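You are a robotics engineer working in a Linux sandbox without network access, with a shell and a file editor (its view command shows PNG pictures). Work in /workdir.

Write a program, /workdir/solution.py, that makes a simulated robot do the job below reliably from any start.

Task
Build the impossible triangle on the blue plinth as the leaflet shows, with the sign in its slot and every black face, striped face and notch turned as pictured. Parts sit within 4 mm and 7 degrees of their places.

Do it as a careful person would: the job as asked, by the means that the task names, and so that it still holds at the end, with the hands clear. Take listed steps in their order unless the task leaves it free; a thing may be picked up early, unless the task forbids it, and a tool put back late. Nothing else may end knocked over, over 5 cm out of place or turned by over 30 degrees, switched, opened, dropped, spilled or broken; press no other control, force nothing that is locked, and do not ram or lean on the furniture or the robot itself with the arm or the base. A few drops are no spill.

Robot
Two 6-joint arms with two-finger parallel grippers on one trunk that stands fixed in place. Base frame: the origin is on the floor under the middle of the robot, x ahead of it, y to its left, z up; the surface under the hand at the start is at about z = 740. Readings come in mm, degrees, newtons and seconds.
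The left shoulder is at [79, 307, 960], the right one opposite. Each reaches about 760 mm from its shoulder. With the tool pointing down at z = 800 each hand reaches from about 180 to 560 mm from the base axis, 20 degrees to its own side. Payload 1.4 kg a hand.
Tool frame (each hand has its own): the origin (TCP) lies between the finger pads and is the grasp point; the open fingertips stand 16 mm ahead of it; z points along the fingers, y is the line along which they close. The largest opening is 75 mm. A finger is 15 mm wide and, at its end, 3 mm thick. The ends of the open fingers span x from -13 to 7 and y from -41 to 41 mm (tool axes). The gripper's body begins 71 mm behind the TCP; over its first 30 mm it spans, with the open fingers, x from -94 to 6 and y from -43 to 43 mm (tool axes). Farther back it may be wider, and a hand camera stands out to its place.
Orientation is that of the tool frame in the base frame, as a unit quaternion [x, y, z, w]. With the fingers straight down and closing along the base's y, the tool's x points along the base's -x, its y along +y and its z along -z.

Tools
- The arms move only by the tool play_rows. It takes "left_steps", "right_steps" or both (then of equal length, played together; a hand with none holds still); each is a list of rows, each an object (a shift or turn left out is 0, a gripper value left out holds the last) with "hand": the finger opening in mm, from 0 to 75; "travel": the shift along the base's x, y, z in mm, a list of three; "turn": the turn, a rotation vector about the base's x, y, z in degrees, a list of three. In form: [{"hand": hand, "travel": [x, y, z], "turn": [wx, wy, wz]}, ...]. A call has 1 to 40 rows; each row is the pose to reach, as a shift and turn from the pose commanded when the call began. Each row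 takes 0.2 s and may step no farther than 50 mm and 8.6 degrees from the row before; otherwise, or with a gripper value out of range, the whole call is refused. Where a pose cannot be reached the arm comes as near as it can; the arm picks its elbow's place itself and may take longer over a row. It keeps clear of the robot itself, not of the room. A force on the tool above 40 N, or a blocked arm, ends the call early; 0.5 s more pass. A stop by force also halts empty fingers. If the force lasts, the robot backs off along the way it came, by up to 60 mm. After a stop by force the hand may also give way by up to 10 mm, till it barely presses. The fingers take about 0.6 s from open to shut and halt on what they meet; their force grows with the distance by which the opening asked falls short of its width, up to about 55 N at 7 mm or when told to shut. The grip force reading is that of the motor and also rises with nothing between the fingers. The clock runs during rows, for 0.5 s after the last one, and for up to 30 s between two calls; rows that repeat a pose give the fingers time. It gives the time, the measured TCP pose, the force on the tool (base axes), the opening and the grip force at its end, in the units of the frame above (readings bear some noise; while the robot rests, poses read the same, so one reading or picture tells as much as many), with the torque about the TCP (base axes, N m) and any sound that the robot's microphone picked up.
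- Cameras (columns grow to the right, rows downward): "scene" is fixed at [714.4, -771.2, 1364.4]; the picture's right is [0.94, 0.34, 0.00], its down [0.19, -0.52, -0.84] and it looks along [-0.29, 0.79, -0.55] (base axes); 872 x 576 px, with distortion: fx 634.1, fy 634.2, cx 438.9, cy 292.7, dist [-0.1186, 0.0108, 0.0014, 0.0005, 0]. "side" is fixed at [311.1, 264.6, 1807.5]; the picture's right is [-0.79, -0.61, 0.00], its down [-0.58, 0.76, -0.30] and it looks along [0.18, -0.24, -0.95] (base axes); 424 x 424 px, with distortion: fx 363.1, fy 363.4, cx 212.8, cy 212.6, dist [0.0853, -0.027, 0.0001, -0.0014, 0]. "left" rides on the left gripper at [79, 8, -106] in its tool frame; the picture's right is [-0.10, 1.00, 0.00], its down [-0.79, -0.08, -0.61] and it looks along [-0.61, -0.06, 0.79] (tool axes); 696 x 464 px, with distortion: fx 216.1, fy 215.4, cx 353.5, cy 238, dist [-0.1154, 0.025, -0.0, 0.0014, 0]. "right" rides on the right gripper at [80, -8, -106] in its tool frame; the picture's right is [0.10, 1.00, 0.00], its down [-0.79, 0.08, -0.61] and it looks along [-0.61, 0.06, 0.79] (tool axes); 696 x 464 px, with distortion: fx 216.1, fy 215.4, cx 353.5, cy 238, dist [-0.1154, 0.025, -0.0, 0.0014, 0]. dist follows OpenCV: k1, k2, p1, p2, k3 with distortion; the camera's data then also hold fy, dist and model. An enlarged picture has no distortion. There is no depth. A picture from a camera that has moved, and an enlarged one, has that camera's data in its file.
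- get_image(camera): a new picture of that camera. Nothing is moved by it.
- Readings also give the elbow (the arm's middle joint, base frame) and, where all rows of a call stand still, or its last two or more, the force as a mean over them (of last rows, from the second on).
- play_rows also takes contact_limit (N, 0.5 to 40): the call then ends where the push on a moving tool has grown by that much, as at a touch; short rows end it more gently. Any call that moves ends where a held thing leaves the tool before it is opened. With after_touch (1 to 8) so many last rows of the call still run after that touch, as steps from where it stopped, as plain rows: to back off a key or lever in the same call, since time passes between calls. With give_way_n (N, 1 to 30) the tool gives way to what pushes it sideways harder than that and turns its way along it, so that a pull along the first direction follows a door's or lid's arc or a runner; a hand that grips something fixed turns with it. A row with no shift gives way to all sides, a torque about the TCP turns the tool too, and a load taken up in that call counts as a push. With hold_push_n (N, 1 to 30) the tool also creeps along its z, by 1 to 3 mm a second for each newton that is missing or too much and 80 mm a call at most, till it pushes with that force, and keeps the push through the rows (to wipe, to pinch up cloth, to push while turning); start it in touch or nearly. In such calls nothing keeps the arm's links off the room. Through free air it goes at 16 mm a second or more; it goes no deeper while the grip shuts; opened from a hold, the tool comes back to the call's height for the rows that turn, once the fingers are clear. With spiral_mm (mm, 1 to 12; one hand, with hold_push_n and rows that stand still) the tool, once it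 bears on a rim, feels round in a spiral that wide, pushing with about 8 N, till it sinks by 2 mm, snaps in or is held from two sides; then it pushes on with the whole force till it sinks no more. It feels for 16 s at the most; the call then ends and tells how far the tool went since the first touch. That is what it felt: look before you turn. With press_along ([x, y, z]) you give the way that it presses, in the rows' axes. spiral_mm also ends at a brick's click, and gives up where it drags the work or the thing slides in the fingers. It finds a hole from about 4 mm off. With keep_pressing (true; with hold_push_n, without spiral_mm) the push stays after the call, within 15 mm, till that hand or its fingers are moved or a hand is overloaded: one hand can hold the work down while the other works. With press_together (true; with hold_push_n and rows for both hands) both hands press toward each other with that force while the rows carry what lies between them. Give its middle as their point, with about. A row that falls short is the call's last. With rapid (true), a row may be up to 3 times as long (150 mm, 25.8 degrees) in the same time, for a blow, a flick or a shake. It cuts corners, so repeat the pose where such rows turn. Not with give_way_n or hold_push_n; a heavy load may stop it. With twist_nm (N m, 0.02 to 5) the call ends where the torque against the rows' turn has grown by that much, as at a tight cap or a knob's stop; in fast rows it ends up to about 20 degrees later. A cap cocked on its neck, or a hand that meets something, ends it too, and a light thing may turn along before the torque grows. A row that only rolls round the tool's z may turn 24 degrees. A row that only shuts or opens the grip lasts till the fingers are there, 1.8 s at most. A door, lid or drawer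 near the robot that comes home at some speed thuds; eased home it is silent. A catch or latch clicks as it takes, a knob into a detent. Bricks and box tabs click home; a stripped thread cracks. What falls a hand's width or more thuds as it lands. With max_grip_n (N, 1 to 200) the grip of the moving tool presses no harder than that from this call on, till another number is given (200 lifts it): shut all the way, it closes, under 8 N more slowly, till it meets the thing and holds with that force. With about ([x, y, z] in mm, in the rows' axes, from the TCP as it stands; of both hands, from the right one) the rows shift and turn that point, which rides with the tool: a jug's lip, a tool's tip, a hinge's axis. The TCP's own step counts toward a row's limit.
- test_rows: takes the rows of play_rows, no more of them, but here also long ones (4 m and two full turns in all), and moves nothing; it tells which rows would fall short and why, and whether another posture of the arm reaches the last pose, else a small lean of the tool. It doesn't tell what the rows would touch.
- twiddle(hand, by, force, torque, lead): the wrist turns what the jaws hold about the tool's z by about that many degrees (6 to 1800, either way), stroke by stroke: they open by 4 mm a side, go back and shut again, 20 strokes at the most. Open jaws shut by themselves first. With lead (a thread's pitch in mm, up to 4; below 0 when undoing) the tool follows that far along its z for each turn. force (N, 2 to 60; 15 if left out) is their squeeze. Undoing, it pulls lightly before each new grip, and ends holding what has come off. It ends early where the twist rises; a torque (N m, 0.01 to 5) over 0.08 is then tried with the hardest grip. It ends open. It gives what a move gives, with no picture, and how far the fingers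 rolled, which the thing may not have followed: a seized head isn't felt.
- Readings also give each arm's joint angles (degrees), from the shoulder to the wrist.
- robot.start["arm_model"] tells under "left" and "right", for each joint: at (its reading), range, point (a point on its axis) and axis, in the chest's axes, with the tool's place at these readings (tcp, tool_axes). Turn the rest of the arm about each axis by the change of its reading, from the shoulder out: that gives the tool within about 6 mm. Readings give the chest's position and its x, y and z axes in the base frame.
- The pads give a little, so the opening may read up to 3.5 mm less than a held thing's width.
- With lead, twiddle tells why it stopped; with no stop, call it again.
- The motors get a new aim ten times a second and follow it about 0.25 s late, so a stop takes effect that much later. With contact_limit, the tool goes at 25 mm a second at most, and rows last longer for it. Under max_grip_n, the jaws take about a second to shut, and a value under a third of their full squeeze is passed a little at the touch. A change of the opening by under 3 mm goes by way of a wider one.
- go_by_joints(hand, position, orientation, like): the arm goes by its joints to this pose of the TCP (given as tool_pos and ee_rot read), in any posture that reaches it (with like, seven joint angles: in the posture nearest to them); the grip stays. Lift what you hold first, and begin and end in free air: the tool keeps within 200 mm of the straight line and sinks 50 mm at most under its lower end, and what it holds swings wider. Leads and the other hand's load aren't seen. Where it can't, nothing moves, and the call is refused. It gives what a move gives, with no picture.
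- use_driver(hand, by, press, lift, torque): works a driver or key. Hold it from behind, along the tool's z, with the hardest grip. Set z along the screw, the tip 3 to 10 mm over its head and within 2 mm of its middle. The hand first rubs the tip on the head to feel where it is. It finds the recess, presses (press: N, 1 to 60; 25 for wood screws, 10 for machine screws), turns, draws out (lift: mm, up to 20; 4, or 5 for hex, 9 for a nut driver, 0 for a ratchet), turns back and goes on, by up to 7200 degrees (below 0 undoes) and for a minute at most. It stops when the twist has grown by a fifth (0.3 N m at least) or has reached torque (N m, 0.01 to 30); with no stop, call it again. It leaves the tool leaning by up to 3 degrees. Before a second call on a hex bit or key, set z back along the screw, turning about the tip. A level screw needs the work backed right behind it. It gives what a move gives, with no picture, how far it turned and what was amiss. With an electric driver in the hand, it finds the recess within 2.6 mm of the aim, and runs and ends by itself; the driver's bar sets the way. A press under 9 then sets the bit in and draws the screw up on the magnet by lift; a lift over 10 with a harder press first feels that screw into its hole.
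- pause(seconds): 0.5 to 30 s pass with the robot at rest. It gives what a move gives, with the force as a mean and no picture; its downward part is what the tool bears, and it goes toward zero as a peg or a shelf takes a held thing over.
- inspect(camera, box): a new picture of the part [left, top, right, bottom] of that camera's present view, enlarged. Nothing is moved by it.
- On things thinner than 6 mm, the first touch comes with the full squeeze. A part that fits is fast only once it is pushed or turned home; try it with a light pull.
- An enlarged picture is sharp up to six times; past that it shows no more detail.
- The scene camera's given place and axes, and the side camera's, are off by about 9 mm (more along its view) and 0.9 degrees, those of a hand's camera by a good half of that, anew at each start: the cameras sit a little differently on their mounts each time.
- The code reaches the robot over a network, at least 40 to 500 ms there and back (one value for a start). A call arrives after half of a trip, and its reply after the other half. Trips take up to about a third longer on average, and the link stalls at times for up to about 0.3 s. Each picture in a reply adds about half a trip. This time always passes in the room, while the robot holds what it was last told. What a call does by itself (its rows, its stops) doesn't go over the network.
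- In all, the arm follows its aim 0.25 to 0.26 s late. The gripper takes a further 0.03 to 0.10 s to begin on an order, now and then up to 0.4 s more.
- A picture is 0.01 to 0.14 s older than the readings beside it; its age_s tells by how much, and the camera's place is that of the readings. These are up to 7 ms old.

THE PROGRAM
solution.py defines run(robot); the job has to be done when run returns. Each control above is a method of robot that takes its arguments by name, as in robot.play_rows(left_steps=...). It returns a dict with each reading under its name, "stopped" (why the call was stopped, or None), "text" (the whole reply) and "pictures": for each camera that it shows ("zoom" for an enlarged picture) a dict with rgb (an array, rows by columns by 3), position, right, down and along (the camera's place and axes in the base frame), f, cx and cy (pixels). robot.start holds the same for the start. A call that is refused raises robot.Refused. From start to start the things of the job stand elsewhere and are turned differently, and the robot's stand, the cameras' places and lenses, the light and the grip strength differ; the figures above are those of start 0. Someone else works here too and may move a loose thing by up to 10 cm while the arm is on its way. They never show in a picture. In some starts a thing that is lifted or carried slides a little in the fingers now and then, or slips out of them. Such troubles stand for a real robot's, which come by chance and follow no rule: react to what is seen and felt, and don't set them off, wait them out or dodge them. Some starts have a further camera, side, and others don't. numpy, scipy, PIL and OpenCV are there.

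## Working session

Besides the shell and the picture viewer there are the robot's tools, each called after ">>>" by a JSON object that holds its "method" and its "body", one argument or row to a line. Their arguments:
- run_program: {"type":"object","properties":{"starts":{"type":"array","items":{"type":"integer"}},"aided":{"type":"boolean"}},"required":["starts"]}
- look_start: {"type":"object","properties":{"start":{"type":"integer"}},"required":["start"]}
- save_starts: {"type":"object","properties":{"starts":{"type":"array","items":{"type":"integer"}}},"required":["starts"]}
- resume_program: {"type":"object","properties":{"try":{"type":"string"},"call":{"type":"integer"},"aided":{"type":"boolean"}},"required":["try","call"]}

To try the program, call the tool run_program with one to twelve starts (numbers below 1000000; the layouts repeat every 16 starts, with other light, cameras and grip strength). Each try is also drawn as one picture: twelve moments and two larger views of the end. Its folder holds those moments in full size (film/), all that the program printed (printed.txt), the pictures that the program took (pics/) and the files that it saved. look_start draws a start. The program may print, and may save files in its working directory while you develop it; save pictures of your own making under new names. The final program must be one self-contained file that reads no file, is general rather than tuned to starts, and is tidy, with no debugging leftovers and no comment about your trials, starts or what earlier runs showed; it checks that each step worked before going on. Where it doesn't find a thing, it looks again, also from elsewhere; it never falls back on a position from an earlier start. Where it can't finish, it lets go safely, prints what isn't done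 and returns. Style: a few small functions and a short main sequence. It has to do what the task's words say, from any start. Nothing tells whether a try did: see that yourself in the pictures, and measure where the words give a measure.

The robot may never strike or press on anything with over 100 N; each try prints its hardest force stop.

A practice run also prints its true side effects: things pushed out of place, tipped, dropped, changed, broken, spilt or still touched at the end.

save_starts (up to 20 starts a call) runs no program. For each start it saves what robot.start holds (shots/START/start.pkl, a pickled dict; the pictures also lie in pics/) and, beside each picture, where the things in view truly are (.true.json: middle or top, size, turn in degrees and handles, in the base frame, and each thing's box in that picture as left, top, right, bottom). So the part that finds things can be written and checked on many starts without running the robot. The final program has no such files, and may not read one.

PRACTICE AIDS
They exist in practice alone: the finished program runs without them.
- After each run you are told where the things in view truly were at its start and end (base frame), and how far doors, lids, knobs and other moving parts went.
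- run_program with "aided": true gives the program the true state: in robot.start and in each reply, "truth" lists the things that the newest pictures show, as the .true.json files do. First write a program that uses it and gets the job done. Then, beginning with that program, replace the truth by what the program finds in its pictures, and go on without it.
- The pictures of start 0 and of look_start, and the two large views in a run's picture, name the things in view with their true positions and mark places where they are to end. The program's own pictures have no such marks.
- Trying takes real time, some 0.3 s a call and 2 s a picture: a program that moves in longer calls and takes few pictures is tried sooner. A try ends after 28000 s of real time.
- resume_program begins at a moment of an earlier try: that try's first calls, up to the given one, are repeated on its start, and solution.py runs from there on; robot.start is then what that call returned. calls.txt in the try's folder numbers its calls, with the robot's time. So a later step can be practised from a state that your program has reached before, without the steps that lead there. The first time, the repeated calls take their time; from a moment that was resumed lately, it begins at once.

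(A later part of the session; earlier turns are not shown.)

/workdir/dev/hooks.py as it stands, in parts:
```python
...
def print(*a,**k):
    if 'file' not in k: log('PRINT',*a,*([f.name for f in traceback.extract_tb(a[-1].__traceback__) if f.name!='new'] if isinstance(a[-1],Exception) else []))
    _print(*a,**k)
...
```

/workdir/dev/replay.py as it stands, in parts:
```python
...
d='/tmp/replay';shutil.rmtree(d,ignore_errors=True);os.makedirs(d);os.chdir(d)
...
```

>>> {"method": "run_program", "body": {
  "starts": [9000,9001,9002,9003,9004,9005,9006,9007,9008,9009,9010,9011]
}}

```text
start 9000: the program ran to its end; ended at 642 s after 436 calls; force stops 0; side effects: none; picture: runs/044_start9000/film.png
truly, at the start (base frame, mm): plinth middle [497.0, 21.0, 752.0], turned -135.0 degrees; plain cube middle [483.0, 292.0, 779.0], turned -77.0 degrees; socket cube middle [491.0, -246.0, 779.0], turned -33.0 degrees; plain cube middle [468.0, 360.0, 779.0], turned 13.0 degrees; plain cube middle [432.0, -208.0, 779.0], turned -123.0 degrees; plain cube middle [552.0, 308.0, 779.0], turned 13.0 degrees; plain cube middle [394.0, -267.0, 779.0], turned -123.0 degrees; plain cube middle [617.0, 323.0, 779.0], turned -77.0 degrees; socket cube middle [536.0, 376.0, 779.0], turned -77.0 degrees; notched cube middle [453.0, -305.0, 779.0], turned -123.0 degrees; title sign middle [528.0, -312.0, 768.0], turned -123.0 degrees; sign holder middle [470.0, -275.0, 752.0], turned -123.0 degrees; cube holder middle [542.0, 341.0, 752.0], turned -77.0 degrees
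truly, at the end (base frame, mm): plinth middle [465.0, 8.0, 752.0], turned -134.0 degrees; plain cube middle [495.0, 71.0, 779.0], turned -134.0 degrees; socket cube middle [372.0, 7.0, 779.0], turned 45.0 degrees; plain cube middle [464.0, 102.0, 779.0], turned 46.0 degrees; plain cube middle [559.0, 10.0, 779.0], turned -134.0 degrees; plain cube middle [434.0, 70.0, 779.0], turned 46.0 degrees; plain cube middle [402.0, 39.0, 779.0], turned -134.0 degrees; plain cube middle [527.0, 40.0, 779.0], turned -135.0 degrees; socket cube middle [372.0, 7.0, 823.0], turned -135.0 degrees; notched cube middle [372.0, 7.0, 867.0], turned -135.0 degrees; title sign middle [479.0, -72.0, 768.0], turned -134.0 degrees; sign holder middle [470.0, -275.0, 752.0], turned -123.0 degrees; cube holder middle [541.0, 341.0, 752.0], turned -77.0 degrees
Trouble: the socket cube is not as it should be
The triangle is built.

start 9001: the program ran to its end; ended at 752 s after 428 calls; force stops 0; side effects: none; picture: runs/044_start9001/film.png
truly, at the start (base frame, mm): plinth middle [533.0, 17.0, 752.0], turned -131.0 degrees; plain cube middle [499.0, 304.0, 779.0], turned -53.0 degrees; socket cube middle [477.0, -248.0, 779.0], turned 32.0 degrees; plain cube middle [457.0, 360.0, 779.0], turned 37.0 degrees; plain cube middle [417.0, -285.0, 779.0], turned -58.0 degrees; plain cube middle [555.0, 346.0, 779.0], turned 37.0 degrees; plain cube middle [454.0, -344.0, 779.0], turned -58.0 degrees; plain cube middle [608.0, 386.0, 779.0], turned -53.0 degrees; socket cube middle [513.0, 402.0, 779.0], turned -53.0 degrees; notched cube middle [513.0, -307.0, 779.0], turned -58.0 degrees; title sign middle [552.0, -242.0, 768.0], turned -58.0 degrees; cube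 holder middle [532.0, 373.0, 752.0], turned -53.0 degrees; sign holder middle [493.0, -279.0, 752.0], turned -58.0 degrees
truly, at the end (base frame, mm): plinth middle [514.0, 13.0, 752.0], turned -130.0 degrees; plain cube middle [539.0, 78.0, 779.0], turned -130.0 degrees; socket cube middle [421.0, 5.0, 779.0], turned 50.0 degrees; plain cube middle [505.0, 106.0, 779.0], turned 50.0 degrees; plain cube middle [449.0, 39.0, 779.0], turned 49.0 degrees; plain cube middle [573.0, 50.0, 779.0], turned 49.0 degrees; plain cube middle [477.0, 73.0, 779.0], turned 50.0 degrees; plain cube middle [606.0, 21.0, 779.0], turned -131.0 degrees; socket cube middle [421.0, 5.0, 823.0], turned -130.0 degrees; notched cube middle [421.0, 5.0, 867.0], turned -130.0 degrees; title sign middle [533.0, -66.0, 768.0], turned 50.0 degrees; sign holder middle [491.0, -280.0, 752.0], turned -59.0 degrees; cube holder middle [531.0, 373.0, 752.0], turned -53.0 degrees
The triangle is built.

start 9002: the program ran to its end; ended at 687 s after 465 calls; force stops 0; side effects: none; picture: runs/044_start9002/film.png
truly, at the start (base frame, mm): plinth middle [583.0, 16.0, 752.0], turned -129.0 degrees; plain cube middle [433.0, 260.0, 779.0], turned -80.0 degrees; socket cube middle [466.0, -166.0, 779.0], turned -4.0 degrees; plain cube middle [421.0, 329.0, 779.0], turned 10.0 degrees; plain cube middle [396.0, -160.0, 779.0], turned -94.0 degrees; plain cube middle [502.0, 272.0, 779.0], turned 10.0 degrees; plain cube middle [391.0, -230.0, 779.0], turned -94.0 degrees; plain cube middle [568.0, 284.0, 779.0], turned -80.0 degrees; socket cube middle [490.0, 341.0, 779.0], turned -80.0 degrees; notched cube middle [461.0, -235.0, 779.0], turned -94.0 degrees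; title sign middle [530.0, -206.0, 768.0], turned -94.0 degrees; cube holder middle [494.0, 306.0, 752.0], turned -80.0 degrees; sign holder middle [461.0, -200.0, 752.0], turned -94.0 degrees
truly, at the end (base frame, mm): plinth middle [570.0, 23.0, 752.0], turned -129.0 degrees; plain cube middle [595.0, 88.0, 779.0], turned -129.0 degrees; socket cube middle [477.0, 13.0, 823.0], turned 51.0 degrees; plain cube middle [561.0, 115.0, 779.0], turned 51.0 degrees; plain cube middle [533.0, 81.0, 779.0], turned -129.0 degrees; plain cube middle [663.0, 32.0, 779.0], turned 51.0 degrees; plain cube middle [505.0, 47.0, 779.0], turned -129.0 degrees; plain cube middle [629.0, 60.0, 779.0], turned -129.0 degrees; socket cube middle [477.0, 13.0, 779.0], turned -129.0 degrees; notched cube middle [478.0, 13.0, 867.0], turned -129.0 degrees; title sign middle [591.0, -56.0, 768.0], turned -129.0 degrees; cube holder middle [493.0, 306.0, 752.0], turned -80.0 degrees; sign holder middle [463.0, -201.0, 752.0], turned -96.0 degrees
The triangle is built.

start 9003: the program ran to its end; ended at 663 s after 417 calls; force stops 0; side effects: none; picture: runs/044_start9003/film.png
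truly, at the start (base frame, mm): plinth middle [549.0, 48.0, 752.0], turned -129.0 degrees; plain cube middle [348.0, 348.0, 779.0], turned -119.0 degrees; socket cube middle [371.0, -229.0, 779.0], turned 37.0 degrees; plain cube middle [382.0, 409.0, 779.0], turned -29.0 degrees; plain cube middle [315.0, -271.0, 779.0], turned -53.0 degrees; plain cube middle [410.0, 314.0, 779.0], turned -29.0 degrees; plain cube middle [357.0, -327.0, 779.0], turned -53.0 degrees; plain cube middle [468.0, 282.0, 779.0], turned -119.0 degrees; socket cube middle [444.0, 375.0, 779.0], turned -119.0 degrees; notched cube middle [413.0, -285.0, 779.0], turned -53.0 degrees; title sign middle [445.0, -216.0, 768.0], turned -53.0 degrees; sign holder middle [390.0, -258.0, 752.0], turned -53.0 degrees; cube holder middle [425.0, 346.0, 752.0], turned -119.0 degrees
truly, at the end (base frame, mm): plinth middle [535.0, 54.0, 752.0], turned -127.0 degrees; plain cube middle [522.0, 146.0, 779.0], turned -127.0 degrees; socket cube middle [442.0, 41.0, 779.0], turned 53.0 degrees; plain cube middle [557.0, 119.0, 779.0], turned -127.0 degrees; plain cube middle [469.0, 76.0, 779.0], turned 53.0 degrees; plain cube middle [592.0, 93.0, 779.0], turned -128.0 degrees; plain cube middle [496.0, 111.0, 779.0], turned 53.0 degrees; plain cube middle [627.0, 66.0, 779.0], turned -128.0 degrees; socket cube middle [442.0, 41.0, 823.0], turned -127.0 degrees; notched cube middle [442.0, 41.0, 867.0], turned -127.0 degrees; title sign middle [558.0, -25.0, 768.0], turned 52.0 degrees; cube holder middle [424.0, 346.0, 752.0], turned -119.0 degrees; sign holder middle [388.0, -258.0, 752.0], turned -52.0 degrees
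The triangle is built.

start 9004: the program ran to its end; ended at 638 s after 386 calls; force stops 0; side effects: none; picture: runs/044_start9004/film.png
truly, at the start (base frame, mm): plinth middle [520.0, 9.0, 752.0], turned -125.0 degrees; plain cube middle [528.0, 287.0, 779.0], turned -60.0 degrees; socket cube middle [431.0, -292.0, 779.0], turned 20.0 degrees; plain cube middle [493.0, 347.0, 779.0], turned 30.0 degrees; plain cube middle [365.0, -316.0, 779.0], turned -70.0 degrees; plain cube middle [589.0, 322.0, 779.0], turned 30.0 degrees; plain cube middle [388.0, -382.0, 779.0], turned -70.0 degrees; plain cube middle [647.0, 356.0, 779.0], turned -60.0 degrees; socket cube middle [554.0, 382.0, 779.0], turned -60.0 degrees; notched cube middle [454.0, -358.0, 779.0], turned -70.0 degrees; title sign middle [505.0, -303.0, 768.0], turned -70.0 degrees; sign holder middle [440.0, -326.0, 752.0], turned -70.0 degrees; cube holder middle [569.0, 351.0, 752.0], turned -60.0 degrees
truly, at the end (base frame, mm): plinth middle [512.0, 19.0, 752.0], turned -124.0 degrees; plain cube middle [531.0, 86.0, 779.0], turned -125.0 degrees; socket cube middle [421.0, 2.0, 779.0], turned 56.0 degrees; plain cube middle [495.0, 111.0, 779.0], turned 56.0 degrees; plain cube middle [470.0, 74.0, 779.0], turned 55.0 degrees; plain cube middle [568.0, 61.0, 779.0], turned 55.0 degrees; plain cube middle [445.0, 38.0, 779.0], turned 56.0 degrees; plain cube middle [604.0, 36.0, 779.0], turned -125.0 degrees; socket cube middle [421.0, 2.0, 823.0], turned -125.0 degrees; notched cube middle [420.0, 2.0, 867.0], turned -125.0 degrees; title sign middle [540.0, -58.0, 768.0], turned 56.0 degrees; sign holder middle [440.0, -326.0, 752.0], turned -70.0 degrees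; cube holder middle [569.0, 351.0, 752.0], turned -60.0 degrees
The triangle is built.

start 9005: the program ran to its end; ended at 1155 s after 585 calls; force stops 0; side effects: none; picture: runs/044_start9005/film.png
truly, at the start (base frame, mm): plinth middle [559.0, 19.0, 752.0], turned -139.0 degrees; plain cube middle [419.0, 246.0, 779.0], turned -60.0 degrees; socket cube middle [512.0, -197.0, 779.0], turned 26.0 degrees; plain cube middle [383.0, 306.0, 779.0], turned 30.0 degrees; plain cube middle [449.0, -229.0, 779.0], turned -64.0 degrees; plain cube middle [479.0, 281.0, 779.0], turned 30.0 degrees; plain cube middle [480.0, -291.0, 779.0], turned -64.0 degrees; plain cube middle [537.0, 315.0, 779.0], turned -60.0 degrees; socket cube middle [444.0, 341.0, 779.0], turned -60.0 degrees; notched cube middle [543.0, -260.0, 779.0], turned -64.0 degrees; title sign middle [587.0, -199.0, 768.0], turned -64.0 degrees; cube holder middle [460.0, 310.0, 752.0], turned -60.0 degrees; sign holder middle [526.0, -230.0, 752.0], turned -64.0 degrees
truly, at the end (base frame, mm): plinth middle [548.0, 21.0, 752.0], turned -138.0 degrees; plain cube middle [553.0, 115.0, 779.0], turned -138.0 degrees; socket cube middle [455.0, 27.0, 823.0], turned 41.0 degrees; plain cube middle [612.0, 49.0, 779.0], turned 40.0 degrees; plain cube middle [488.0, 56.0, 779.0], turned 42.0 degrees; plain cube middle [583.0, 82.0, 779.0], turned 42.0 degrees; plain cube middle [520.0, 85.0, 779.0], turned 42.0 degrees; plain cube middle [641.0, 16.0, 779.0], turned -138.0 degrees; socket cube middle [455.0, 26.0, 779.0], turned -138.0 degrees; notched cube middle [455.0, 27.0, 867.0], turned -139.0 degrees; title sign middle [556.0, -60.0, 768.0], turned 41.0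 degrees; cube holder middle [459.0, 310.0, 752.0], turned -60.0 degrees; sign holder middle [486.0, -220.0, 752.0], turned -77.0 degrees
Trouble: the right arm does not reach far enough
Trouble: the right arm does not reach far enough
The triangle is built.

start 9006: the program ran to its end; ended at 811 s after 389 calls; force stops 0; side effects: none; picture: runs/044_start9006/film.png
truly, at the start (base frame, mm): plinth middle [565.0, 1.0, 752.0], turned -147.0 degrees; plain cube middle [485.0, 237.0, 779.0], turned -88.0 degrees; socket cube middle [441.0, -283.0, 779.0], turned -18.0 degrees; plain cube middle [483.0, 307.0, 779.0], turned 2.0 degrees; plain cube middle [375.0, -262.0, 779.0], turned -108.0 degrees; plain cube middle [555.0, 239.0, 779.0], turned 2.0 degrees; plain cube middle [353.0, -328.0, 779.0], turned -108.0 degrees; plain cube middle [622.0, 241.0, 779.0], turned -88.0 degrees; socket cube middle [553.0, 309.0, 779.0], turned -88.0 degrees; notched cube middle [420.0, -349.0, 779.0], turned -108.0 degrees; title sign middle [494.0, -336.0, 768.0], turned -108.0 degrees; sign holder middle [429.0, -316.0, 752.0], turned -108.0 degrees; cube holder middle [552.0, 274.0, 752.0], turned -88.0 degrees
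truly, at the end (base frame, mm): plinth middle [553.0, 2.0, 752.0], turned -146.0 degrees; plain cube middle [595.0, 58.0, 779.0], turned -145.0 degrees; socket cube middle [461.0, 19.0, 779.0], turned 34.0 degrees; plain cube middle [570.0, 94.0, 779.0], turned 34.0 degrees; plain cube middle [645.0, -15.0, 779.0], turned -145.0 degrees; plain cube middle [534.0, 69.0, 779.0], turned 35.0 degrees; plain cube middle [498.0, 44.0, 779.0], turned -146.0 degrees; plain cube middle [620.0, 21.0, 779.0], turned -146.0 degrees; socket cube middle [462.0, 19.0, 823.0], turned -146.0 degrees; notched cube middle [462.0, 19.0, 867.0], turned -146.0 degrees; title sign middle [551.0, -79.0, 768.0], turned -146.0 degrees; sign holder middle [428.0, -316.0, 752.0], turned -108.0 degrees; cube holder middle [551.0, 274.0, 752.0], turned -88.0 degrees
The triangle is built.

start 9007: the program ran to its end; ended at 761 s after 478 calls; force stops 0; side effects: none; picture: runs/044_start9007/film.png
truly, at the start (base frame, mm): plinth middle [509.0, 21.0, 752.0], turned -135.0 degrees; plain cube middle [456.0, 351.0, 779.0], turned -121.0 degrees; socket cube middle [479.0, -201.0, 779.0], turned 21.0 degrees; plain cube middle [492.0, 411.0, 779.0], turned -31.0 degrees; plain cube middle [413.0, -226.0, 779.0], turned -69.0 degrees; plain cube middle [516.0, 315.0, 779.0], turned -31.0 degrees; plain cube middle [438.0, -291.0, 779.0], turned -69.0 degrees; plain cube middle [573.0, 280.0, 779.0], turned -121.0 degrees; socket cube middle [552.0, 375.0, 779.0], turned -121.0 degrees; notched cube middle [503.0, -267.0, 779.0], turned -69.0 degrees; title sign middle [554.0, -210.0, 768.0], turned -69.0 degrees; sign holder middle [489.0, -235.0, 752.0],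 turned -69.0 degrees; cube holder middle [532.0, 346.0, 752.0], turned -121.0 degrees
truly, at the end (base frame, mm): plinth middle [497.0, 23.0, 752.0], turned -133.0 degrees; plain cube middle [495.0, 116.0, 779.0], turned -133.0 degrees; socket cube middle [404.0, 20.0, 779.0], turned 46.0 degrees; plain cube middle [527.0, 86.0, 779.0], turned -134.0 degrees; plain cube middle [434.0, 52.0, 779.0], turned 47.0 degrees; plain cube middle [559.0, 56.0, 779.0], turned -134.0 degrees; plain cube middle [464.0, 84.0, 779.0], turned 46.0 degrees; plain cube middle [591.0, 25.0, 779.0], turned -134.0 degrees; socket cube middle [404.0, 20.0, 823.0], turned -134.0 degrees; notched cube middle [404.0, 19.0, 867.0], turned -134.0 degrees; title sign middle [512.0, -58.0, 768.0], turned 46.0 degrees; sign holder middle [475.0, -237.0, 752.0], turned -70.0 degrees; cube holder middle [531.0, 346.0, 752.0], turned -121.0 degrees
The triangle is built.

start 9008: the program ran to its end; ended at 974 s after 525 calls; force stops 0; side effects: none; picture: runs/044_start9008/film.png
truly, at the start (base frame, mm): plinth middle [509.0, 24.0, 752.0], turned -131.0 degrees; plain cube middle [341.0, 303.0, 779.0], turned -113.0 degrees; socket cube middle [535.0, -272.0, 779.0], turned 18.0 degrees; plain cube middle [368.0, 367.0, 779.0], turned -23.0 degrees; plain cube middle [468.0, -294.0, 779.0], turned -72.0 degrees; plain cube middle [405.0, 275.0, 779.0], turned -23.0 degrees; plain cube middle [490.0, -360.0, 779.0], turned -72.0 degrees; plain cube middle [466.0, 249.0, 779.0], turned -113.0 degrees; socket cube middle [433.0, 339.0, 779.0], turned -113.0 degrees; notched cube middle [556.0, -339.0, 779.0], turned -72.0 degrees; title sign middle [610.0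, -286.0, 768.0], turned -72.0 degrees; cube holder middle [417.0, 308.0, 752.0], turned -113.0 degrees
truly, at the end (base frame, mm): plinth middle [503.0, 29.0, 752.0], turned -130.0 degrees; plain cube middle [495.0, 122.0, 779.0], turned -130.0 degrees; socket cube middle [410.0, 20.0, 823.0], turned 51.0 degrees; plain cube middle [528.0, 94.0, 779.0], turned -130.0 degrees; plain cube middle [439.0, 54.0, 779.0], turned 49.0 degrees; plain cube middle [562.0, 66.0, 779.0], turned -130.0 degrees; plain cube middle [467.0, 88.0, 779.0], turned 50.0 degrees; plain cube middle [596.0, 38.0, 779.0], turned -130.0 degrees; socket cube middle [410.0, 20.0, 779.0], turned -130.0 degrees; notched cube middle [410.0, 20.0, 867.0], turned -129.0 degrees; title sign middle [523.0, -50.0, 768.0], turned 50.0 degrees; cube holder middle [417.0, 308.0, 752.0], turned -113.0 degrees; sign holder middle [537.0, -310.0, 752.0], turned -74.0 degrees
Trouble: the right arm was stopped: stopped in row 16 (right hand): the held thing left the tool; the commanded pose is now the measured one
Trouble: no hand can bring the notched cube to its place
The triangle is built.

start 9009: the program ran to its end; ended at 615 s after 412 calls; force stops 0; side effects: none; picture: runs/044_start9009/film.png
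truly, at the start (base frame, mm): plinth middle [507.0, 53.0, 752.0], turned -161.0 degrees; plain cube middle [488.0, 218.0, 779.0], turned -89.0 degrees; socket cube middle [449.0, -190.0, 779.0], turned -1.0 degrees; plain cube middle [487.0, 288.0, 779.0], turned 1.0 degrees; plain cube middle [379.0, -188.0, 779.0], turned -91.0 degrees; plain cube middle [558.0, 219.0, 779.0], turned 1.0 degrees; plain cube middle [377.0, -258.0, 779.0], turned -91.0 degrees; plain cube middle [625.0, 220.0, 779.0], turned -89.0 degrees; socket cube middle [557.0, 289.0, 779.0], turned -89.0 degrees; notched cube middle [447.0, -260.0, 779.0], turned -91.0 degrees; title sign middle [515.0, -226.0, 768.0], turned -91.0 degrees; sign holder middle [446.0, -225.0, 752.0], turned -91.0 degrees; cube holder middle [556.0, 254.0, 752.0], turned -89.0 degrees
truly, at the end (base frame, mm): plinth middle [492.0, 40.0, 752.0], turned -161.0 degrees; plain cube middle [547.0, 82.0, 779.0], turned -162.0 degrees; socket cube middle [408.0, 81.0, 779.0], turned 19.0 degrees; plain cube middle [491.0, 109.0, 779.0], turned 19.0 degrees; plain cube middle [576.0, -1.0, 779.0], turned -161.0 degrees; plain cube middle [533.0, 124.0, 779.0], turned 18.0 degrees; plain cube middle [449.0, 95.0, 779.0], turned -162.0 degrees; plain cube middle [562.0, 41.0, 779.0], turned -162.0 degrees; socket cube middle [408.0, 81.0, 823.0], turned -161.0 degrees; notched cube middle [409.0, 80.0, 867.0], turned -161.0 degrees; title sign middle [468.0, -38.0, 768.0], turned -161.0 degrees; sign holder middle [446.0, -225.0, 752.0], turned -91.0 degrees; cube holder middle [555.0, 254.0, 752.0], turned -89.0 degrees
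The triangle is built.

start 9010: the program ran to its end; ended at 585 s after 399 calls; force stops 0; side effects: none; picture: runs/044_start9010/film.png
truly, at the start (base frame, mm): plinth middle [551.0, -6.0, 752.0], turned -135.0 degrees; plain cube middle [385.0, 185.0, 779.0], turned -55.0 degrees; socket cube middle [546.0, -268.0, 779.0], turned -26.0 degrees; plain cube middle [345.0, 242.0, 779.0], turned 35.0 degrees; plain cube middle [483.0, -237.0, 779.0], turned -116.0 degrees; plain cube middle [442.0, 225.0, 779.0], turned 35.0 degrees; plain cube middle [453.0, -300.0, 779.0], turned -116.0 degrees; plain cube middle [497.0, 264.0, 779.0], turned -55.0 degrees; socket cube middle [402.0, 282.0, 779.0], turned -55.0 degrees; notched cube middle [516.0, -330.0, 779.0], turned -116.0 degrees; title sign middle [591.0, -328.0, 768.0], turned -116.0 degrees; cube holder middle [420.0, 253.0, 752.0], turned -55.0 degrees; sign holder middle [529.0, -298.0, 752.0], turned -116.0 degrees
truly, at the end (base frame, mm): plinth middle [536.0, -14.0, 752.0], turned -134.0 degrees; plain cube middle [566.0, 49.0, 779.0], turned -134.0 degrees; socket cube middle [443.0, -16.0, 823.0], turned 46.0 degrees; plain cube middle [534.0, 79.0, 779.0], turned 46.0 degrees; plain cube middle [503.0, 48.0, 779.0], turned -135.0 degrees; plain cube middle [598.0, 19.0, 779.0], turned 46.0 degrees; plain cube middle [473.0, 16.0, 779.0], turned -134.0 degrees; plain cube middle [629.0, -12.0, 779.0], turned -134.0 degrees; socket cube middle [443.0, -16.0, 779.0], turned -134.0 degrees; notched cube middle [443.0, -16.0, 867.0], turned -134.0 degrees; title sign middle [551.0, -94.0, 768.0], turned -134.0 degrees; cube holder middle [420.0, 253.0, 752.0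], turned -55.0 degrees; sign holder middle [529.0, -298.0, 752.0], turned -116.0 degrees
The triangle is built.

start 9011: the program ran to its end; ended at 731 s after 408 calls; force stops 0; side effects: none; picture: runs/044_start9011/film.png
truly, at the start (base frame, mm): plinth middle [585.0, -2.0, 752.0], turned -134.0 degrees; plain cube middle [345.0, 193.0, 779.0], turned -66.0 degrees; socket cube middle [468.0, -287.0, 779.0], turned -26.0 degrees; plain cube middle [316.0, 257.0, 779.0], turned 24.0 degrees; plain cube middle [405.0, -256.0, 779.0], turned -116.0 degrees; plain cube middle [409.0, 221.0, 779.0], turned 24.0 degrees; plain cube middle [375.0, -319.0, 779.0], turned -116.0 degrees; plain cube middle [470.0, 248.0, 779.0], turned -66.0 degrees; socket cube middle [381.0, 285.0, 779.0], turned -66.0 degrees; notched cube middle [437.0, -350.0, 779.0], turned -116.0 degrees; title sign middle [513.0, -348.0, 768.0], turned -116.0 degrees; sign holder middle [451.0, -318.0, 752.0], turned -116.0 degrees; cube holder middle [393.0, 252.0, 752.0], turned -66.0 degrees
truly, at the end (base frame, mm): plinth middle [561.0, 6.0, 752.0], turned -134.0 degrees; plain cube middle [590.0, 69.0, 779.0], turned -134.0 degrees; socket cube middle [467.0, 4.0, 823.0], turned 46.0 degrees; plain cube middle [559.0, 99.0, 779.0], turned 45.0 degrees; plain cube middle [528.0, 67.0, 779.0], turned -135.0 degrees; plain cube middle [622.0, 38.0, 779.0], turned 45.0 degrees; plain cube middle [498.0, 36.0, 779.0], turned -135.0 degrees; plain cube middle [654.0, 7.0, 779.0], turned -134.0 degrees; socket cube middle [467.0, 4.0, 779.0], turned -134.0 degrees; notched cube middle [467.0, 4.0, 867.0], turned -134.0 degrees; title sign middle [575.0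, -75.0, 768.0], turned -134.0 degrees; cube holder middle [392.0, 252.0, 752.0], turned -66.0 degrees; sign holder middle [450.0, -317.0, 752.0], turned -116.0 degrees
The triangle is built.
```

```bash
cd /workdir && ls runs/044_start9005 runs/044_start9005/film && cat > /tmp/check.py <<'E'
import numpy as np,sys
def check(name,home,pl,parts):
    a=np.radians(pl[2]);R=np.array([[np.cos(a),np.sin(a)],[-np.sin(a),np.cos(a)]])
    seats={'p':[(-66,y,779) for y in(-66,-22,22,66)]+[(x,-66,779) for x in(-22,22)],'s':[(66,-66,779),(66,-66,823)],'n':[(66,-66,867)],'t':[(48,66,768)]}
    wd=wa=0
    for k,(x,y,z,t) in zip('pspppppsnt',parts):
        p=np.append(R@(np.array([x,y])-pl[:2]),z);d=[np.linalg.norm(p-s) for s in seats[k]];i=int(np.argmin(d));seats[k].pop(i)
        m=360 if k=='n' else 180;wd=max(wd,d[i]);wa=max(wa,abs((t-pl[2]+m/2)%m-m/2))
    print(name,'worst %.1f mm %.0f deg; plinth %.0f mm from home'%(wd,wa,np.hypot(*(np.array(pl[:2])-home))))
for l in sys.stdin:
    v=list(map(float,l.split()));check(int(v[0]),v[1:3],v[3:6],np.reshape(v[6:],(10,4)))
E
python3 /tmp/check.py <<'E'
9000 497 21 465 8 -134 495 71 779 -134 372 7 779 45 464 102 779 46 559 10 779 -134 434 70 779 46 402 39 779 -134 527 40 779 -135 372 7 823 -135 372 7 867 -135 479 -72 768 -134
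9001 533 17 514 13 -130 539 78 779 -130 421 5 779 50 505 106 779 50 449 39 779 49 573 50 779 49 477 73 779 50 606 21 779 -131 421 5 823 -130 421 5 867 -130 533 -66 768 50
9002 583 16 570 23 -129 595 88 779 -129 477 13 823 51 561 115 779 51 533 81 779 -129 663 32 779 51 505 47 779 -129 629 60 779 -129 477 13 779 -129 478 13 867 -129 591 -56 768 -129
9003 549 48 535 54 -127 522 146 779 -127 442 41 779 53 557 119 779 -127 469 76 779 53 592 93 779 -128 496 111 779 53 627 66 779 -128 442 41 823 -127 442 41 867 -127 558 -25 768 52
9004 520 9 512 19 -124 531 86 779 -125 421 2 779 56 495 111 779 56 470 74 779 55 568 61 779 55 445 38 779 56 604 36 779 -125 421 2 823 -125 420 2 867 -125 540 -58 768 56
9005 559 19 548 21 -138 553 115 779 -138 455 27 823 41 612 49 779 40 488 56 779 42 583 82 779 42 520 85 779 42 641 16 779 -138 455 26 779 -138 455 27 867 -139 556 -60 768 41
9006 565 1 553 2 -146 595 58 779 -145 461 19 779 34 570 94 779 34 645 -15 779 -145 534 69 779 35 498 44 779 -146 620 21 779 -146 462 19 823 -146 462 19 867 -146 551 -79 768 -146
9007 509 21 497 23 -133 495 116 779 -133 404 20 779 46 527 86 779 -134 434 52 779 47 559 56 779 -134 464 84 779 46 591 25 779 -134 404 20 823 -134 404 19 867 -134 512 -58 768 46
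9008 509 24 503 29 -130 495 122 779 -130 410 20 823 51 528 94 779 -130 439 54 779 49 562 66 779 -130 467 88 779 50 596 38 779 -130 410 20 779 -130 410 20 867 -129 523 -50 768 50
9009 507 53 492 40 -161 547 82 779 -162 408 81 779 19 491 109 779 19 576 -1 779 -161 533 124 779 18 449 95 779 -162 562 41 779 -162 408 81 823 -161 409 80 867 -161 468 -38 768 -161
9010 551 -6 536 -14 -134 566 49 779 -134 443 -16 823 46 534 79 779 46 503 48 779 -135 598 19 779 46 473 16 779 -134 629 -12 779 -134 443 -16 779 -134 443 -16 867 -134 551 -94 768 -134
9011 585 -2 561 6 -134 590 69 779 -134 467 4 823 46 559 99 779 45 528 67 779 -135 622 38 779 45 498 36 779 -135 654 7 779 -134 467 4 779 -134 467 4 867 -134 575 -75 768 -134
E
cat dev/replay.py
```

```text
runs/044_start9005:
calls.txt
film
film.png
pics
printed.txt
solution.py

runs/044_start9005/film:
00_0s.png
01_44s.png
02_85s.png
03_125s.png
04_190s.png
05_267s.png
06_379s.png
07_529s.png
08_734s.png
09_869s.png
10_1024s.png
11_1155s.png
9000 worst 1.2 mm 1 deg; plinth 35 mm from home
9001 worst 1.0 mm 1 deg; plinth 19 mm from home
9002 worst 1.1 mm 0 deg; plinth 15 mm from home
9003 worst 1.3 mm 1 deg; plinth 15 mm from home
9004 worst 1.0 mm 1 deg; plinth 13 mm from home
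9005 worst 1.1 mm 2 deg; plinth 11 mm from home
9006 worst 1.0 mm 1 deg; plinth 12 mm from home
9007 worst 1.4 mm 1 deg; plinth 12 mm from home
9008 worst 0.9 mm 1 deg; plinth 8 mm from home
9009 worst 1.3 mm 1 deg; plinth 20 mm from home
9010 worst 0.9 mm 1 deg; plinth 17 mm from home
9011 worst 1.1 mm 1 deg; plinth 25 mm from home
"""Feeds a try's recorded pictures to the hooked program. usage: replay.py RUN_startN last_picture"""
import sys,os,shutil,glob,json,pickle,cv2
run='/workdir/runs/'+sys.argv[1];s=sys.argv[1].split('start')[1]
src=open(run+'/solution.py').read()+open('/workdir/dev/hooks.py').read().replace("after(Bench,'__init__',_cams)","")
d='/tmp/replay';shutil.rmtree(d,ignore_errors=True);os.makedirs(d);os.chdir(d)
G={'__name__':'x'};exec(compile(src,'solution.py','exec'),G);np=G['np'];pose=G['pose'];R=G['Rotation'];inv=G['inv']
files=[f for f in sorted(glob.glob(run+'/pics/*.png')) if 0<int(os.path.basename(f)[:3])<=int(sys.argv[2])]
calls=[l.split()[3] for l in open(run+'/calls.txt')]
def pic(f): p=json.load(open(f[:-3]+'json'));p['rgb']=cv2.imread(f)[...,::-1].copy();return p
class Robot:
    class Refused(Exception): pass
    def __init__(r):
        r.start=pickle.load(open(f'/workdir/shots/{s}/start.pkl','rb'));r.now=dict(r.start,pictures={})
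        r.T={a:pose(r.start[a+'_tool_pos'],R.from_quat(r.start[a+'_ee_rot']).as_rotvec(degrees=True)) for a in('left','right')};r.w={a:75 for a in r.T}
        r.M={a:inv(r.T[a])@G['camera_pose'](r.start['pictures'][a]) for a in r.T}
    def play_rows(r,**k):
        assert calls[G['DBG'].n]=='play_rows'
        for a in r.T:
            rows=k.get(a+'_steps')
            if not rows: continue
            P=r.T[a]=G['nudged'](r.T[a],np.array(rows[-1]['travel']+rows[-1]['turn']));h=rows[-1]['hand']
            if h>0: r.w[a]=h
            if files and calls[G['DBG'].n+1]=='inspect': P=G['camera_pose'](json.load(open(files[0][:-3]+'json')))@inv(r.M[a])
            r.now.update({a+'_tool_pos':P[:3,3],a+'_ee_rot':R.from_matrix(P[:3,:3]).as_quat(),a+'_gripper_width':h or r.w[a]-G['SPARE_OPENING']-.6})
        return dict(r.now)
    def inspect(r,camera,box=None):
        assert calls[G['DBG'].n]!='play_rows';f=files.pop(0);n=os.path.basename(f)[:-4];assert (n[4:]=='zoom')==(box is not None),n
        if n[:3] in sys.argv[3:]: G['DBG'].n+=1;raise G['Trouble']('forced')
        return {'time':int(n[:3]),'pictures':{n[4:]:pic(f)}}
    get_image=inspect
G['run'](Robot())
```

View /workdir/runs/044_start9005/film.png

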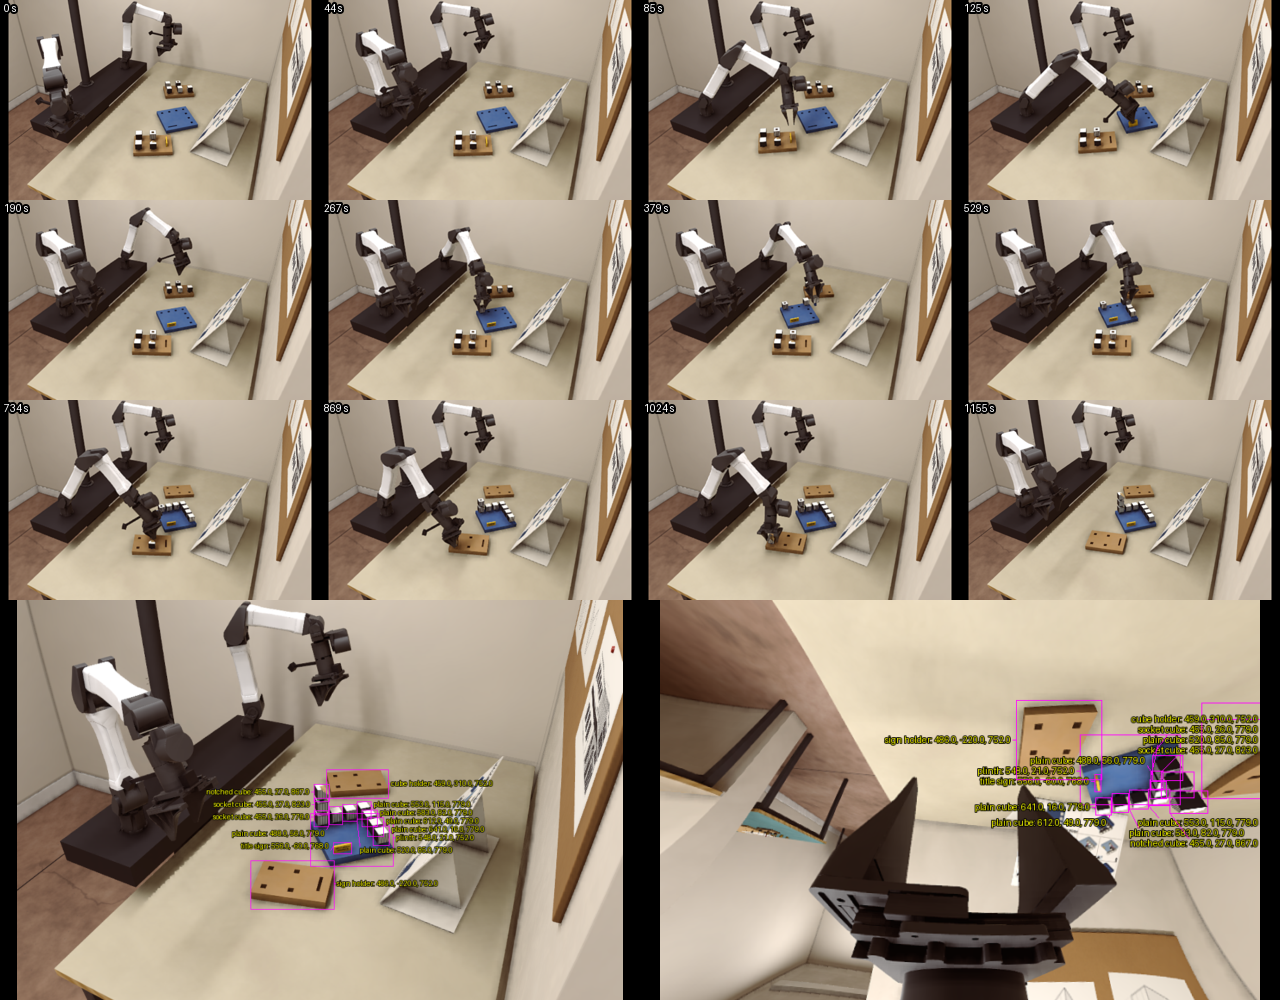

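>>> {"method": "save_starts", "body": {
  "starts": [9000,9005,9008]
}}

```text
shots/9000: start.pkl, pics/000_scene.true.json, pics/000_right.true.json, pics/000_left.true.json, pics/000_side.true.json
shots/9005: start.pkl, pics/000_scene.true.json, pics/000_right.true.json, pics/000_left.true.json, pics/000_side.true.json
shots/9008: start.pkl, pics/000_scene.true.json, pics/000_right.true.json, pics/000_left.true.json, pics/000_side.true.json
```

```bash
cd /workdir && timeout 560 python3 dev/replay.py 044_start9005 999 | tail -5; grep -vE ' fit | meas |ident| any' /tmp/replay/log.txt | sed -E 's/ +/ /g; s/\[ /[/g' | cut -c1-150 | grep -E 'GRASP|DETOUR|PRINT|dragged|LOCATED|Error|Trace|File' | tail -40
```

```text
Trouble: the right arm does not reach far enough
Trouble: the right arm does not reach far enough
The triangle is built.
ran to end, robot time 0.0 real 68 cpu 68
 7 c6 p4 LOCATED plinth [549.7 19.7 -138.7]
 9 c8 p6 LOCATED holder [521.7 -239.3 -63.4]
 12 c10 p8 LOCATED holder [457.9 300.4 -59.3]
 21 c17 p12 GRASP socket cube right merit -9.8 head 0 lean 25 w 32.0 
 0 c34 p19 dragged holder [3.6 -1.5 0.0 0.0 0.0 -3.5] [437.8 -251.9]
 0 c34 p19 GRASP sign right merit -18.5 head 0 lean 35 w 6.0 
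 86 c67 p38 GRASP socket cube right merit -9.8 head 0 lean 25 w 32.0 
 0 c85 p46 dragged holder [5.4 0.2 0.0 0.0 0.0 5.0] [516.3 -239.5]
 0 c85 p46 GRASP socket cube left merit -9.4 head 90 lean 20 w 32.0 
 150 c122 p67 GRASP socket cube left merit -9.7 head 90 lean 25 w 32.0 
 0 c140 p75 dragged plinth [3.6 -2.5 0.0 0.0 0.0 -1.1] [436.4 12.5]
 0 c140 p75 GRASP plain cube left merit -9.8 head 90 lean 25 w 32.0 
 209 c175 p95 GRASP plain cube left merit -10.6 head 90 lean 35 w 32.0 
 248 c211 p116 GRASP plain cube left merit -10.7 head 270 lean 30 w 32.0 
 284 c244 p135 GRASP plain cube left merit -10.8 head 270 lean 30 w 32.0 
 324 c282 p157 GRASP plain cube right merit -11.6 head 0 lean 30 w 32.0 
 364 c320 p178 GRASP plain cube right merit -11.8 head 0 lean 25 w 32.0 
 397 c351 p196 GRASP socket cube right merit -10.4 head 180 lean 30 w 32.0 
 0 c367 p203 dragged plinth [4.5 -4.4 0.0 0.0 0.0 -1.3] [540.4 22.8]
 0 c367 p203 GRASP socket cube right merit -10.6 head 0 lean 35 w 32.0 
 451 c402 p223 GRASP notched cube right merit -24.3 head 90 lean 30 w 32.0 
 451 c402 p223 DETOUR holder [464.2 -298.1 792.0] peg [-0.0 -0.0 -1.0]
 0 c435 p241 GRASP notched cube right merit -13.5 head 180 lean 35 w 32.0 
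 501 c450 p249 PRINT Trouble: the right arm does not reach far enough worked build add_part plug_in land steer
 504 c453 p251 LOCATED plinth [539.0 15.0 -138.5]
 506 c455 p253 LOCATED holder [500.9 -247.2 -72.8]
 508 c457 p255 LOCATED holder [454.4 295.1 -59.4]
 508 c457 p255 GRASP notched cube right merit -9.3 head 180 lean 35 w 32.0 
 511 c460 p257 PRINT Trouble: the right arm does not reach far enough worked build add_part plug_in land steer
 515 c463 p259 LOCATED plinth [539.0 14.9 -138.5]
 517 c465 p261 LOCATED holder [500.9 -246.7 -72.8]
 519 c467 p263 LOCATED holder [455.8 294.0 -59.4]
 0 c486 p274 GRASP notched cube right merit -27.8 head 90 lean 20 w 32.0 
 0 c486 p274 DETOUR holder [431.5 -296.8 792.0] peg [-0.0 -0.0 -1.0]
 0 c518 p292 GRASP notched cube right merit -15.8 head 180 lean 35 w 32.0 
 0 c585 p331 PRINT The triangle is built.
 0 c585 p331 PRINT ran to end, robot time 0.0 real 68 cpu 68
```

```bash
cd /workdir && grep -vE 'ident| any' /tmp/replay/log.txt | sed -E 's/ +/ /g; s/\[ /[/g' | awk '{split($2,a,"c"); if (a[2]>=402) print}' | grep -vE ' fit [0-9]{2} | fit 1[0-9]{2} | meas ' | grep -v ' fit ' | cut -c1-130 | head -90
```

```text
 451 c402 p223 placed [0.4 0.4 0.9 -0.3 0.2 -1.3]
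 451 c402 p223 GRASP notched cube right merit -24.3 head 90 lean 30 w 32.0 
 451 c402 p223 DETOUR holder [464.2 -298.1 792.0] peg [-0.0 -0.0 -1.0]
 455 c406 p225 steer 5 [0.2 1.9 1.9 0.1 -0.2 0.3] lag [-4.9 -88.9 -6.4]
 462 c413 p229 steer 2.5 [-0.2 0.6 0.9 -0.1 -0.1 0.1] lag [-5.3 -87.6 -3.6]
 464 c415 p230 held 31.4 [0.2 0.7 1.1 -0.2 -0.3 0.1]
 471 c421 p233 steer 6 [0.8 -0.9 3.3 -0.7 -0.5 -0.5] lag [-6.7 -89.1 -4.2]
 474 c424 p235 steer 2.5 [-2.0 0.1 -2.0 -0.1 0.3 0.2] lag [-7.5 -89.2 -5.5]
 0 c425 p235 WAY [1 -1] outward -1
 477 c427 p237 slide c [-3.6 -4.3 -0.9] tilt [7.8 8.2 -0.1] dq [-13.3 -2.9 9.2 -14.9 -4.8] elb 104
 480 c430 p239 slide c [1.1 0.2 -8.8] tilt [6.5 6.2 2.3] dq [-13.4 -2.9 9.4 -12.7 -4.1] elb 104
 483 c433 p241 press c [-0.4 -1.3 -13.1] tilt [-2.2 -0.1 3.1] dq [-12.7 -2.3 8.5 -15.6 -0.7] elb 104
 0 c434 p241 opened [-3.1 -89.7 -14.5 -0.4 -0.5 2.5]
 0 c435 p241 GRASP notched cube right merit -13.5 head 180 lean 35 w 32.0 
 489 c439 p243 steer 5 [-1.0 0.3 1.2 -0.4 -0.0 0.0] lag [-7.9 -88.4 -6.6]
 495 c444 p246 steer 2.5 [-0.1 -1.5 2.2 0.2 0.5 0.8] lag [-8.4 -88.9 -5.7]
 497 c446 p247 held 31.4 [0.4 -0.1 1.9 0.2 -0.5 -0.1]
 501 c450 p249 PRINT Trouble: the right arm does not reach far enough worked build add_part plug_in land steer
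 504 c453 p251 LOCATED plinth [539.0 15.0 -138.5]
 506 c455 p253 LOCATED holder [500.9 -247.2 -72.8]
 508 c457 p255 LOCATED holder [454.4 295.1 -59.4]
 508 c457 p255 GRASP notched cube right merit -9.3 head 180 lean 35 w 32.0 
 511 c460 p257 PRINT Trouble: the right arm does not reach far enough worked build add_part plug_in land steer
 515 c463 p259 LOCATED plinth [539.0 14.9 -138.5]
 517 c465 p261 LOCATED holder [500.9 -246.7 -72.8]
 519 c467 p263 LOCATED holder [455.8 294.0 -59.4]
 524 c472 p266 steer 6 [2.9 -0.5 4.5 -1.3 -0.5 -0.3] lag [5.7 -15.5 -1.1]
 527 c475 p268 steer 2.5 [-1.4 -0.8 -2.4 -0.2 0.2 -0.2] lag [4.8 -16.0 -2.8]
 0 c476 p268 WAY [-1 -1] outward 1
 530 c478 p270 slide c [-3.4 -4.1 -0.8] tilt [7.8 7.8 -0.0] dq [-1.9 1.4 -0.2 0.6 -0.1] elb 104
 533 c481 p272 slide c [1.5 1.0 -7.6] tilt [6.6 6.7 0.9] dq [-1.6 1.5 -0.2 2.9 -0.6] elb 104
 536 c484 p274 press c [0.7 -0.8 -13.3] tilt [0.4 -1.5 1.0] dq [-2.1 2.5 -2.0 0.4 0.8] elb 104
 0 c485 p274 opened [6.5 -17.5 -11.0 -0.5 0.4 0.9]
 0 c486 p274 GRASP notched cube right merit -27.8 head 90 lean 20 w 32.0 
 0 c486 p274 DETOUR holder [431.5 -296.8 792.0] peg [-0.0 -0.0 -1.0]
 543 c490 p276 steer 5 [-2.7 1.3 2.6 0.3 0.1 0.4] lag [2.5 -16.3 -4.4]
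 546 c493 p278 steer 2.5 [0.5 0.7 -1.9 -0.2 -0.0 0.2] lag [3.1 -15.9 -5.7]
 548 c495 p279 held 31.4 [0.6 0.8 -1.6 -0.4 -0.2 0.2]
 554 c501 p282 steer 6 [1.2 -1.2 4.0 -0.7 -0.6 -0.4] lag [4.4 -16.2 -3.4]
 557 c504 p284 steer 2.5 [0.6 -0.0 -0.1 -0.1 0.1 -0.2] lag [4.9 -16.2 -3.4]
 0 c505 p284 WAY [1 -1] outward -1
 560 c507 p286 slide c [-7.0 -4.0 -0.3] tilt [8.2 7.8 -0.1] dq [-2.6 0.9 0.9 -1.9 -0.4] elb 104
 563 c510 p288 slide c [-2.5 -0.2 -1.1] tilt [7.8 7.4 -0.2] dq [-2.2 1.1 2.2 -0.2 -1.7] elb 104
 566 c513 p290 slide c [1.0 0.6 -6.4] tilt [6.8 6.9 1.1] dq [-2.3 0.7 1.6 0.3 -0.6] elb 104
 569 c516 p292 press c [-0.8 -0.5 -13.5] tilt [-0.8 0.4 0.8] dq [-2.3 1.6 0.2 -2.7 0.7] elb 104
 0 c517 p292 opened [3.7 -17.3 -10.7 -0.6 0.3 0.9]
 0 c518 p292 GRASP notched cube right merit -15.8 head 180 lean 35 w 32.0 
 576 c522 p294 steer 5 [-1.2 1.9 2.1 -0.0 0.0 -0.2] lag [2.4 -15.2 -4.2]
 579 c525 p296 steer 2.5 [-0.7 -1.4 -0.8 0.1 -0.0 -0.1] lag [1.8 -15.6 -4.3]
 581 c527 p297 held 31.4 [-0.8 -1.3 -0.8 0.0 -0.2 -0.3]
 587 c533 p300 steer 6 [2.3 -0.5 3.3 -1.0 -0.6 -1.1] lag [2.5 -14.5 -1.3]
 590 c536 p302 steer 2.5 [0.4 -0.1 -2.4 -0.6 0.4 0.1] lag [2.5 -14.2 -3.1]
 0 c537 p302 WAY [1 -1] outward -1
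 593 c539 p304 slide c [-1.5 -2.0 -1.9] tilt [11.2 11.7 0.1] dq [-1.6 -0.1 2.4 0.6 -2.0] elb 104
 596 c542 p306 slide c [8.1 1.5 -6.8] tilt [9.0 9.9 0.3] dq [-1.3 0.0 2.8 1.5 -2.3] elb 104
 601 c546 p308 steer 6 [1.6 1.3 0.0 1.9 -1.2 -0.2] lag [3.0 -13.5 -1.9]
 608 c553 p312 steer 2.5 [-0.2 -0.0 2.2 0.1 -0.1 0.2] lag [1.0 -13.0 -2.6]
 0 c554 p312 WAY [1 1] outward -1
 611 c556 p314 slide c [0.1 -2.5 -1.6] tilt [10.4 11.9 0.1] dq [-1.3 0.4 1.3 1.4 -0.8] elb 104
 614 c559 p316 slide c [10.3 1.3 -7.2] tilt [10.0 10.7 -0.7] dq [-1.6 0.6 0.5 3.0 -0.2] elb 104
 618 c563 p318 steer 6 [0.7 2.0 4.4 -1.5 0.3 0.0] lag [1.4 -12.2 -1.2]
 623 c568 p321 steer 2.5 [0.6 0.8 -0.3 -0.3 0.0 -0.0] lag [0.6 -11.4 -4.7]
 0 c569 p321 WAY [1 -1] outward -1
 626 c571 p323 slide c [-4.3 -3.8 -2.2] tilt [10.8 11.7 -0.4] dq [-1.0 -0.3 2.7 1.0 -1.4] elb 104
 629 c574 p325 slide c [-3.3 -3.7 -0.4] tilt [11.7 10.8 0.2] dq [-0.7 0.3 3.3 2.6 -2.3] elb 104
 632 c577 p327 slide c [0.4 0.2 -11.5] tilt [9.4 9.9 1.3] dq [-0.7 0.3 1.6 3.5 -1.6] elb 104
 636 c580 p329 press c [-0.2 0.5 -14.0] tilt [-0.3 1.0 -0.7] dq [-1.1 0.7 1.4 1.8 -0.5] elb 104
 0 c581 p329 opened [-6.0 -16.9 -16.4 -2.8 2.7 1.0]
 640 c584 p331 placed [-0.4 -0.4 0.9 0.1 0.4 -0.8]
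 0 c585 p331 PRINT The triangle is built.
 0 c585 p331 END
 0 c585 p331 PRINT ran to end, robot time 0.0 real 68 cpu 68
```

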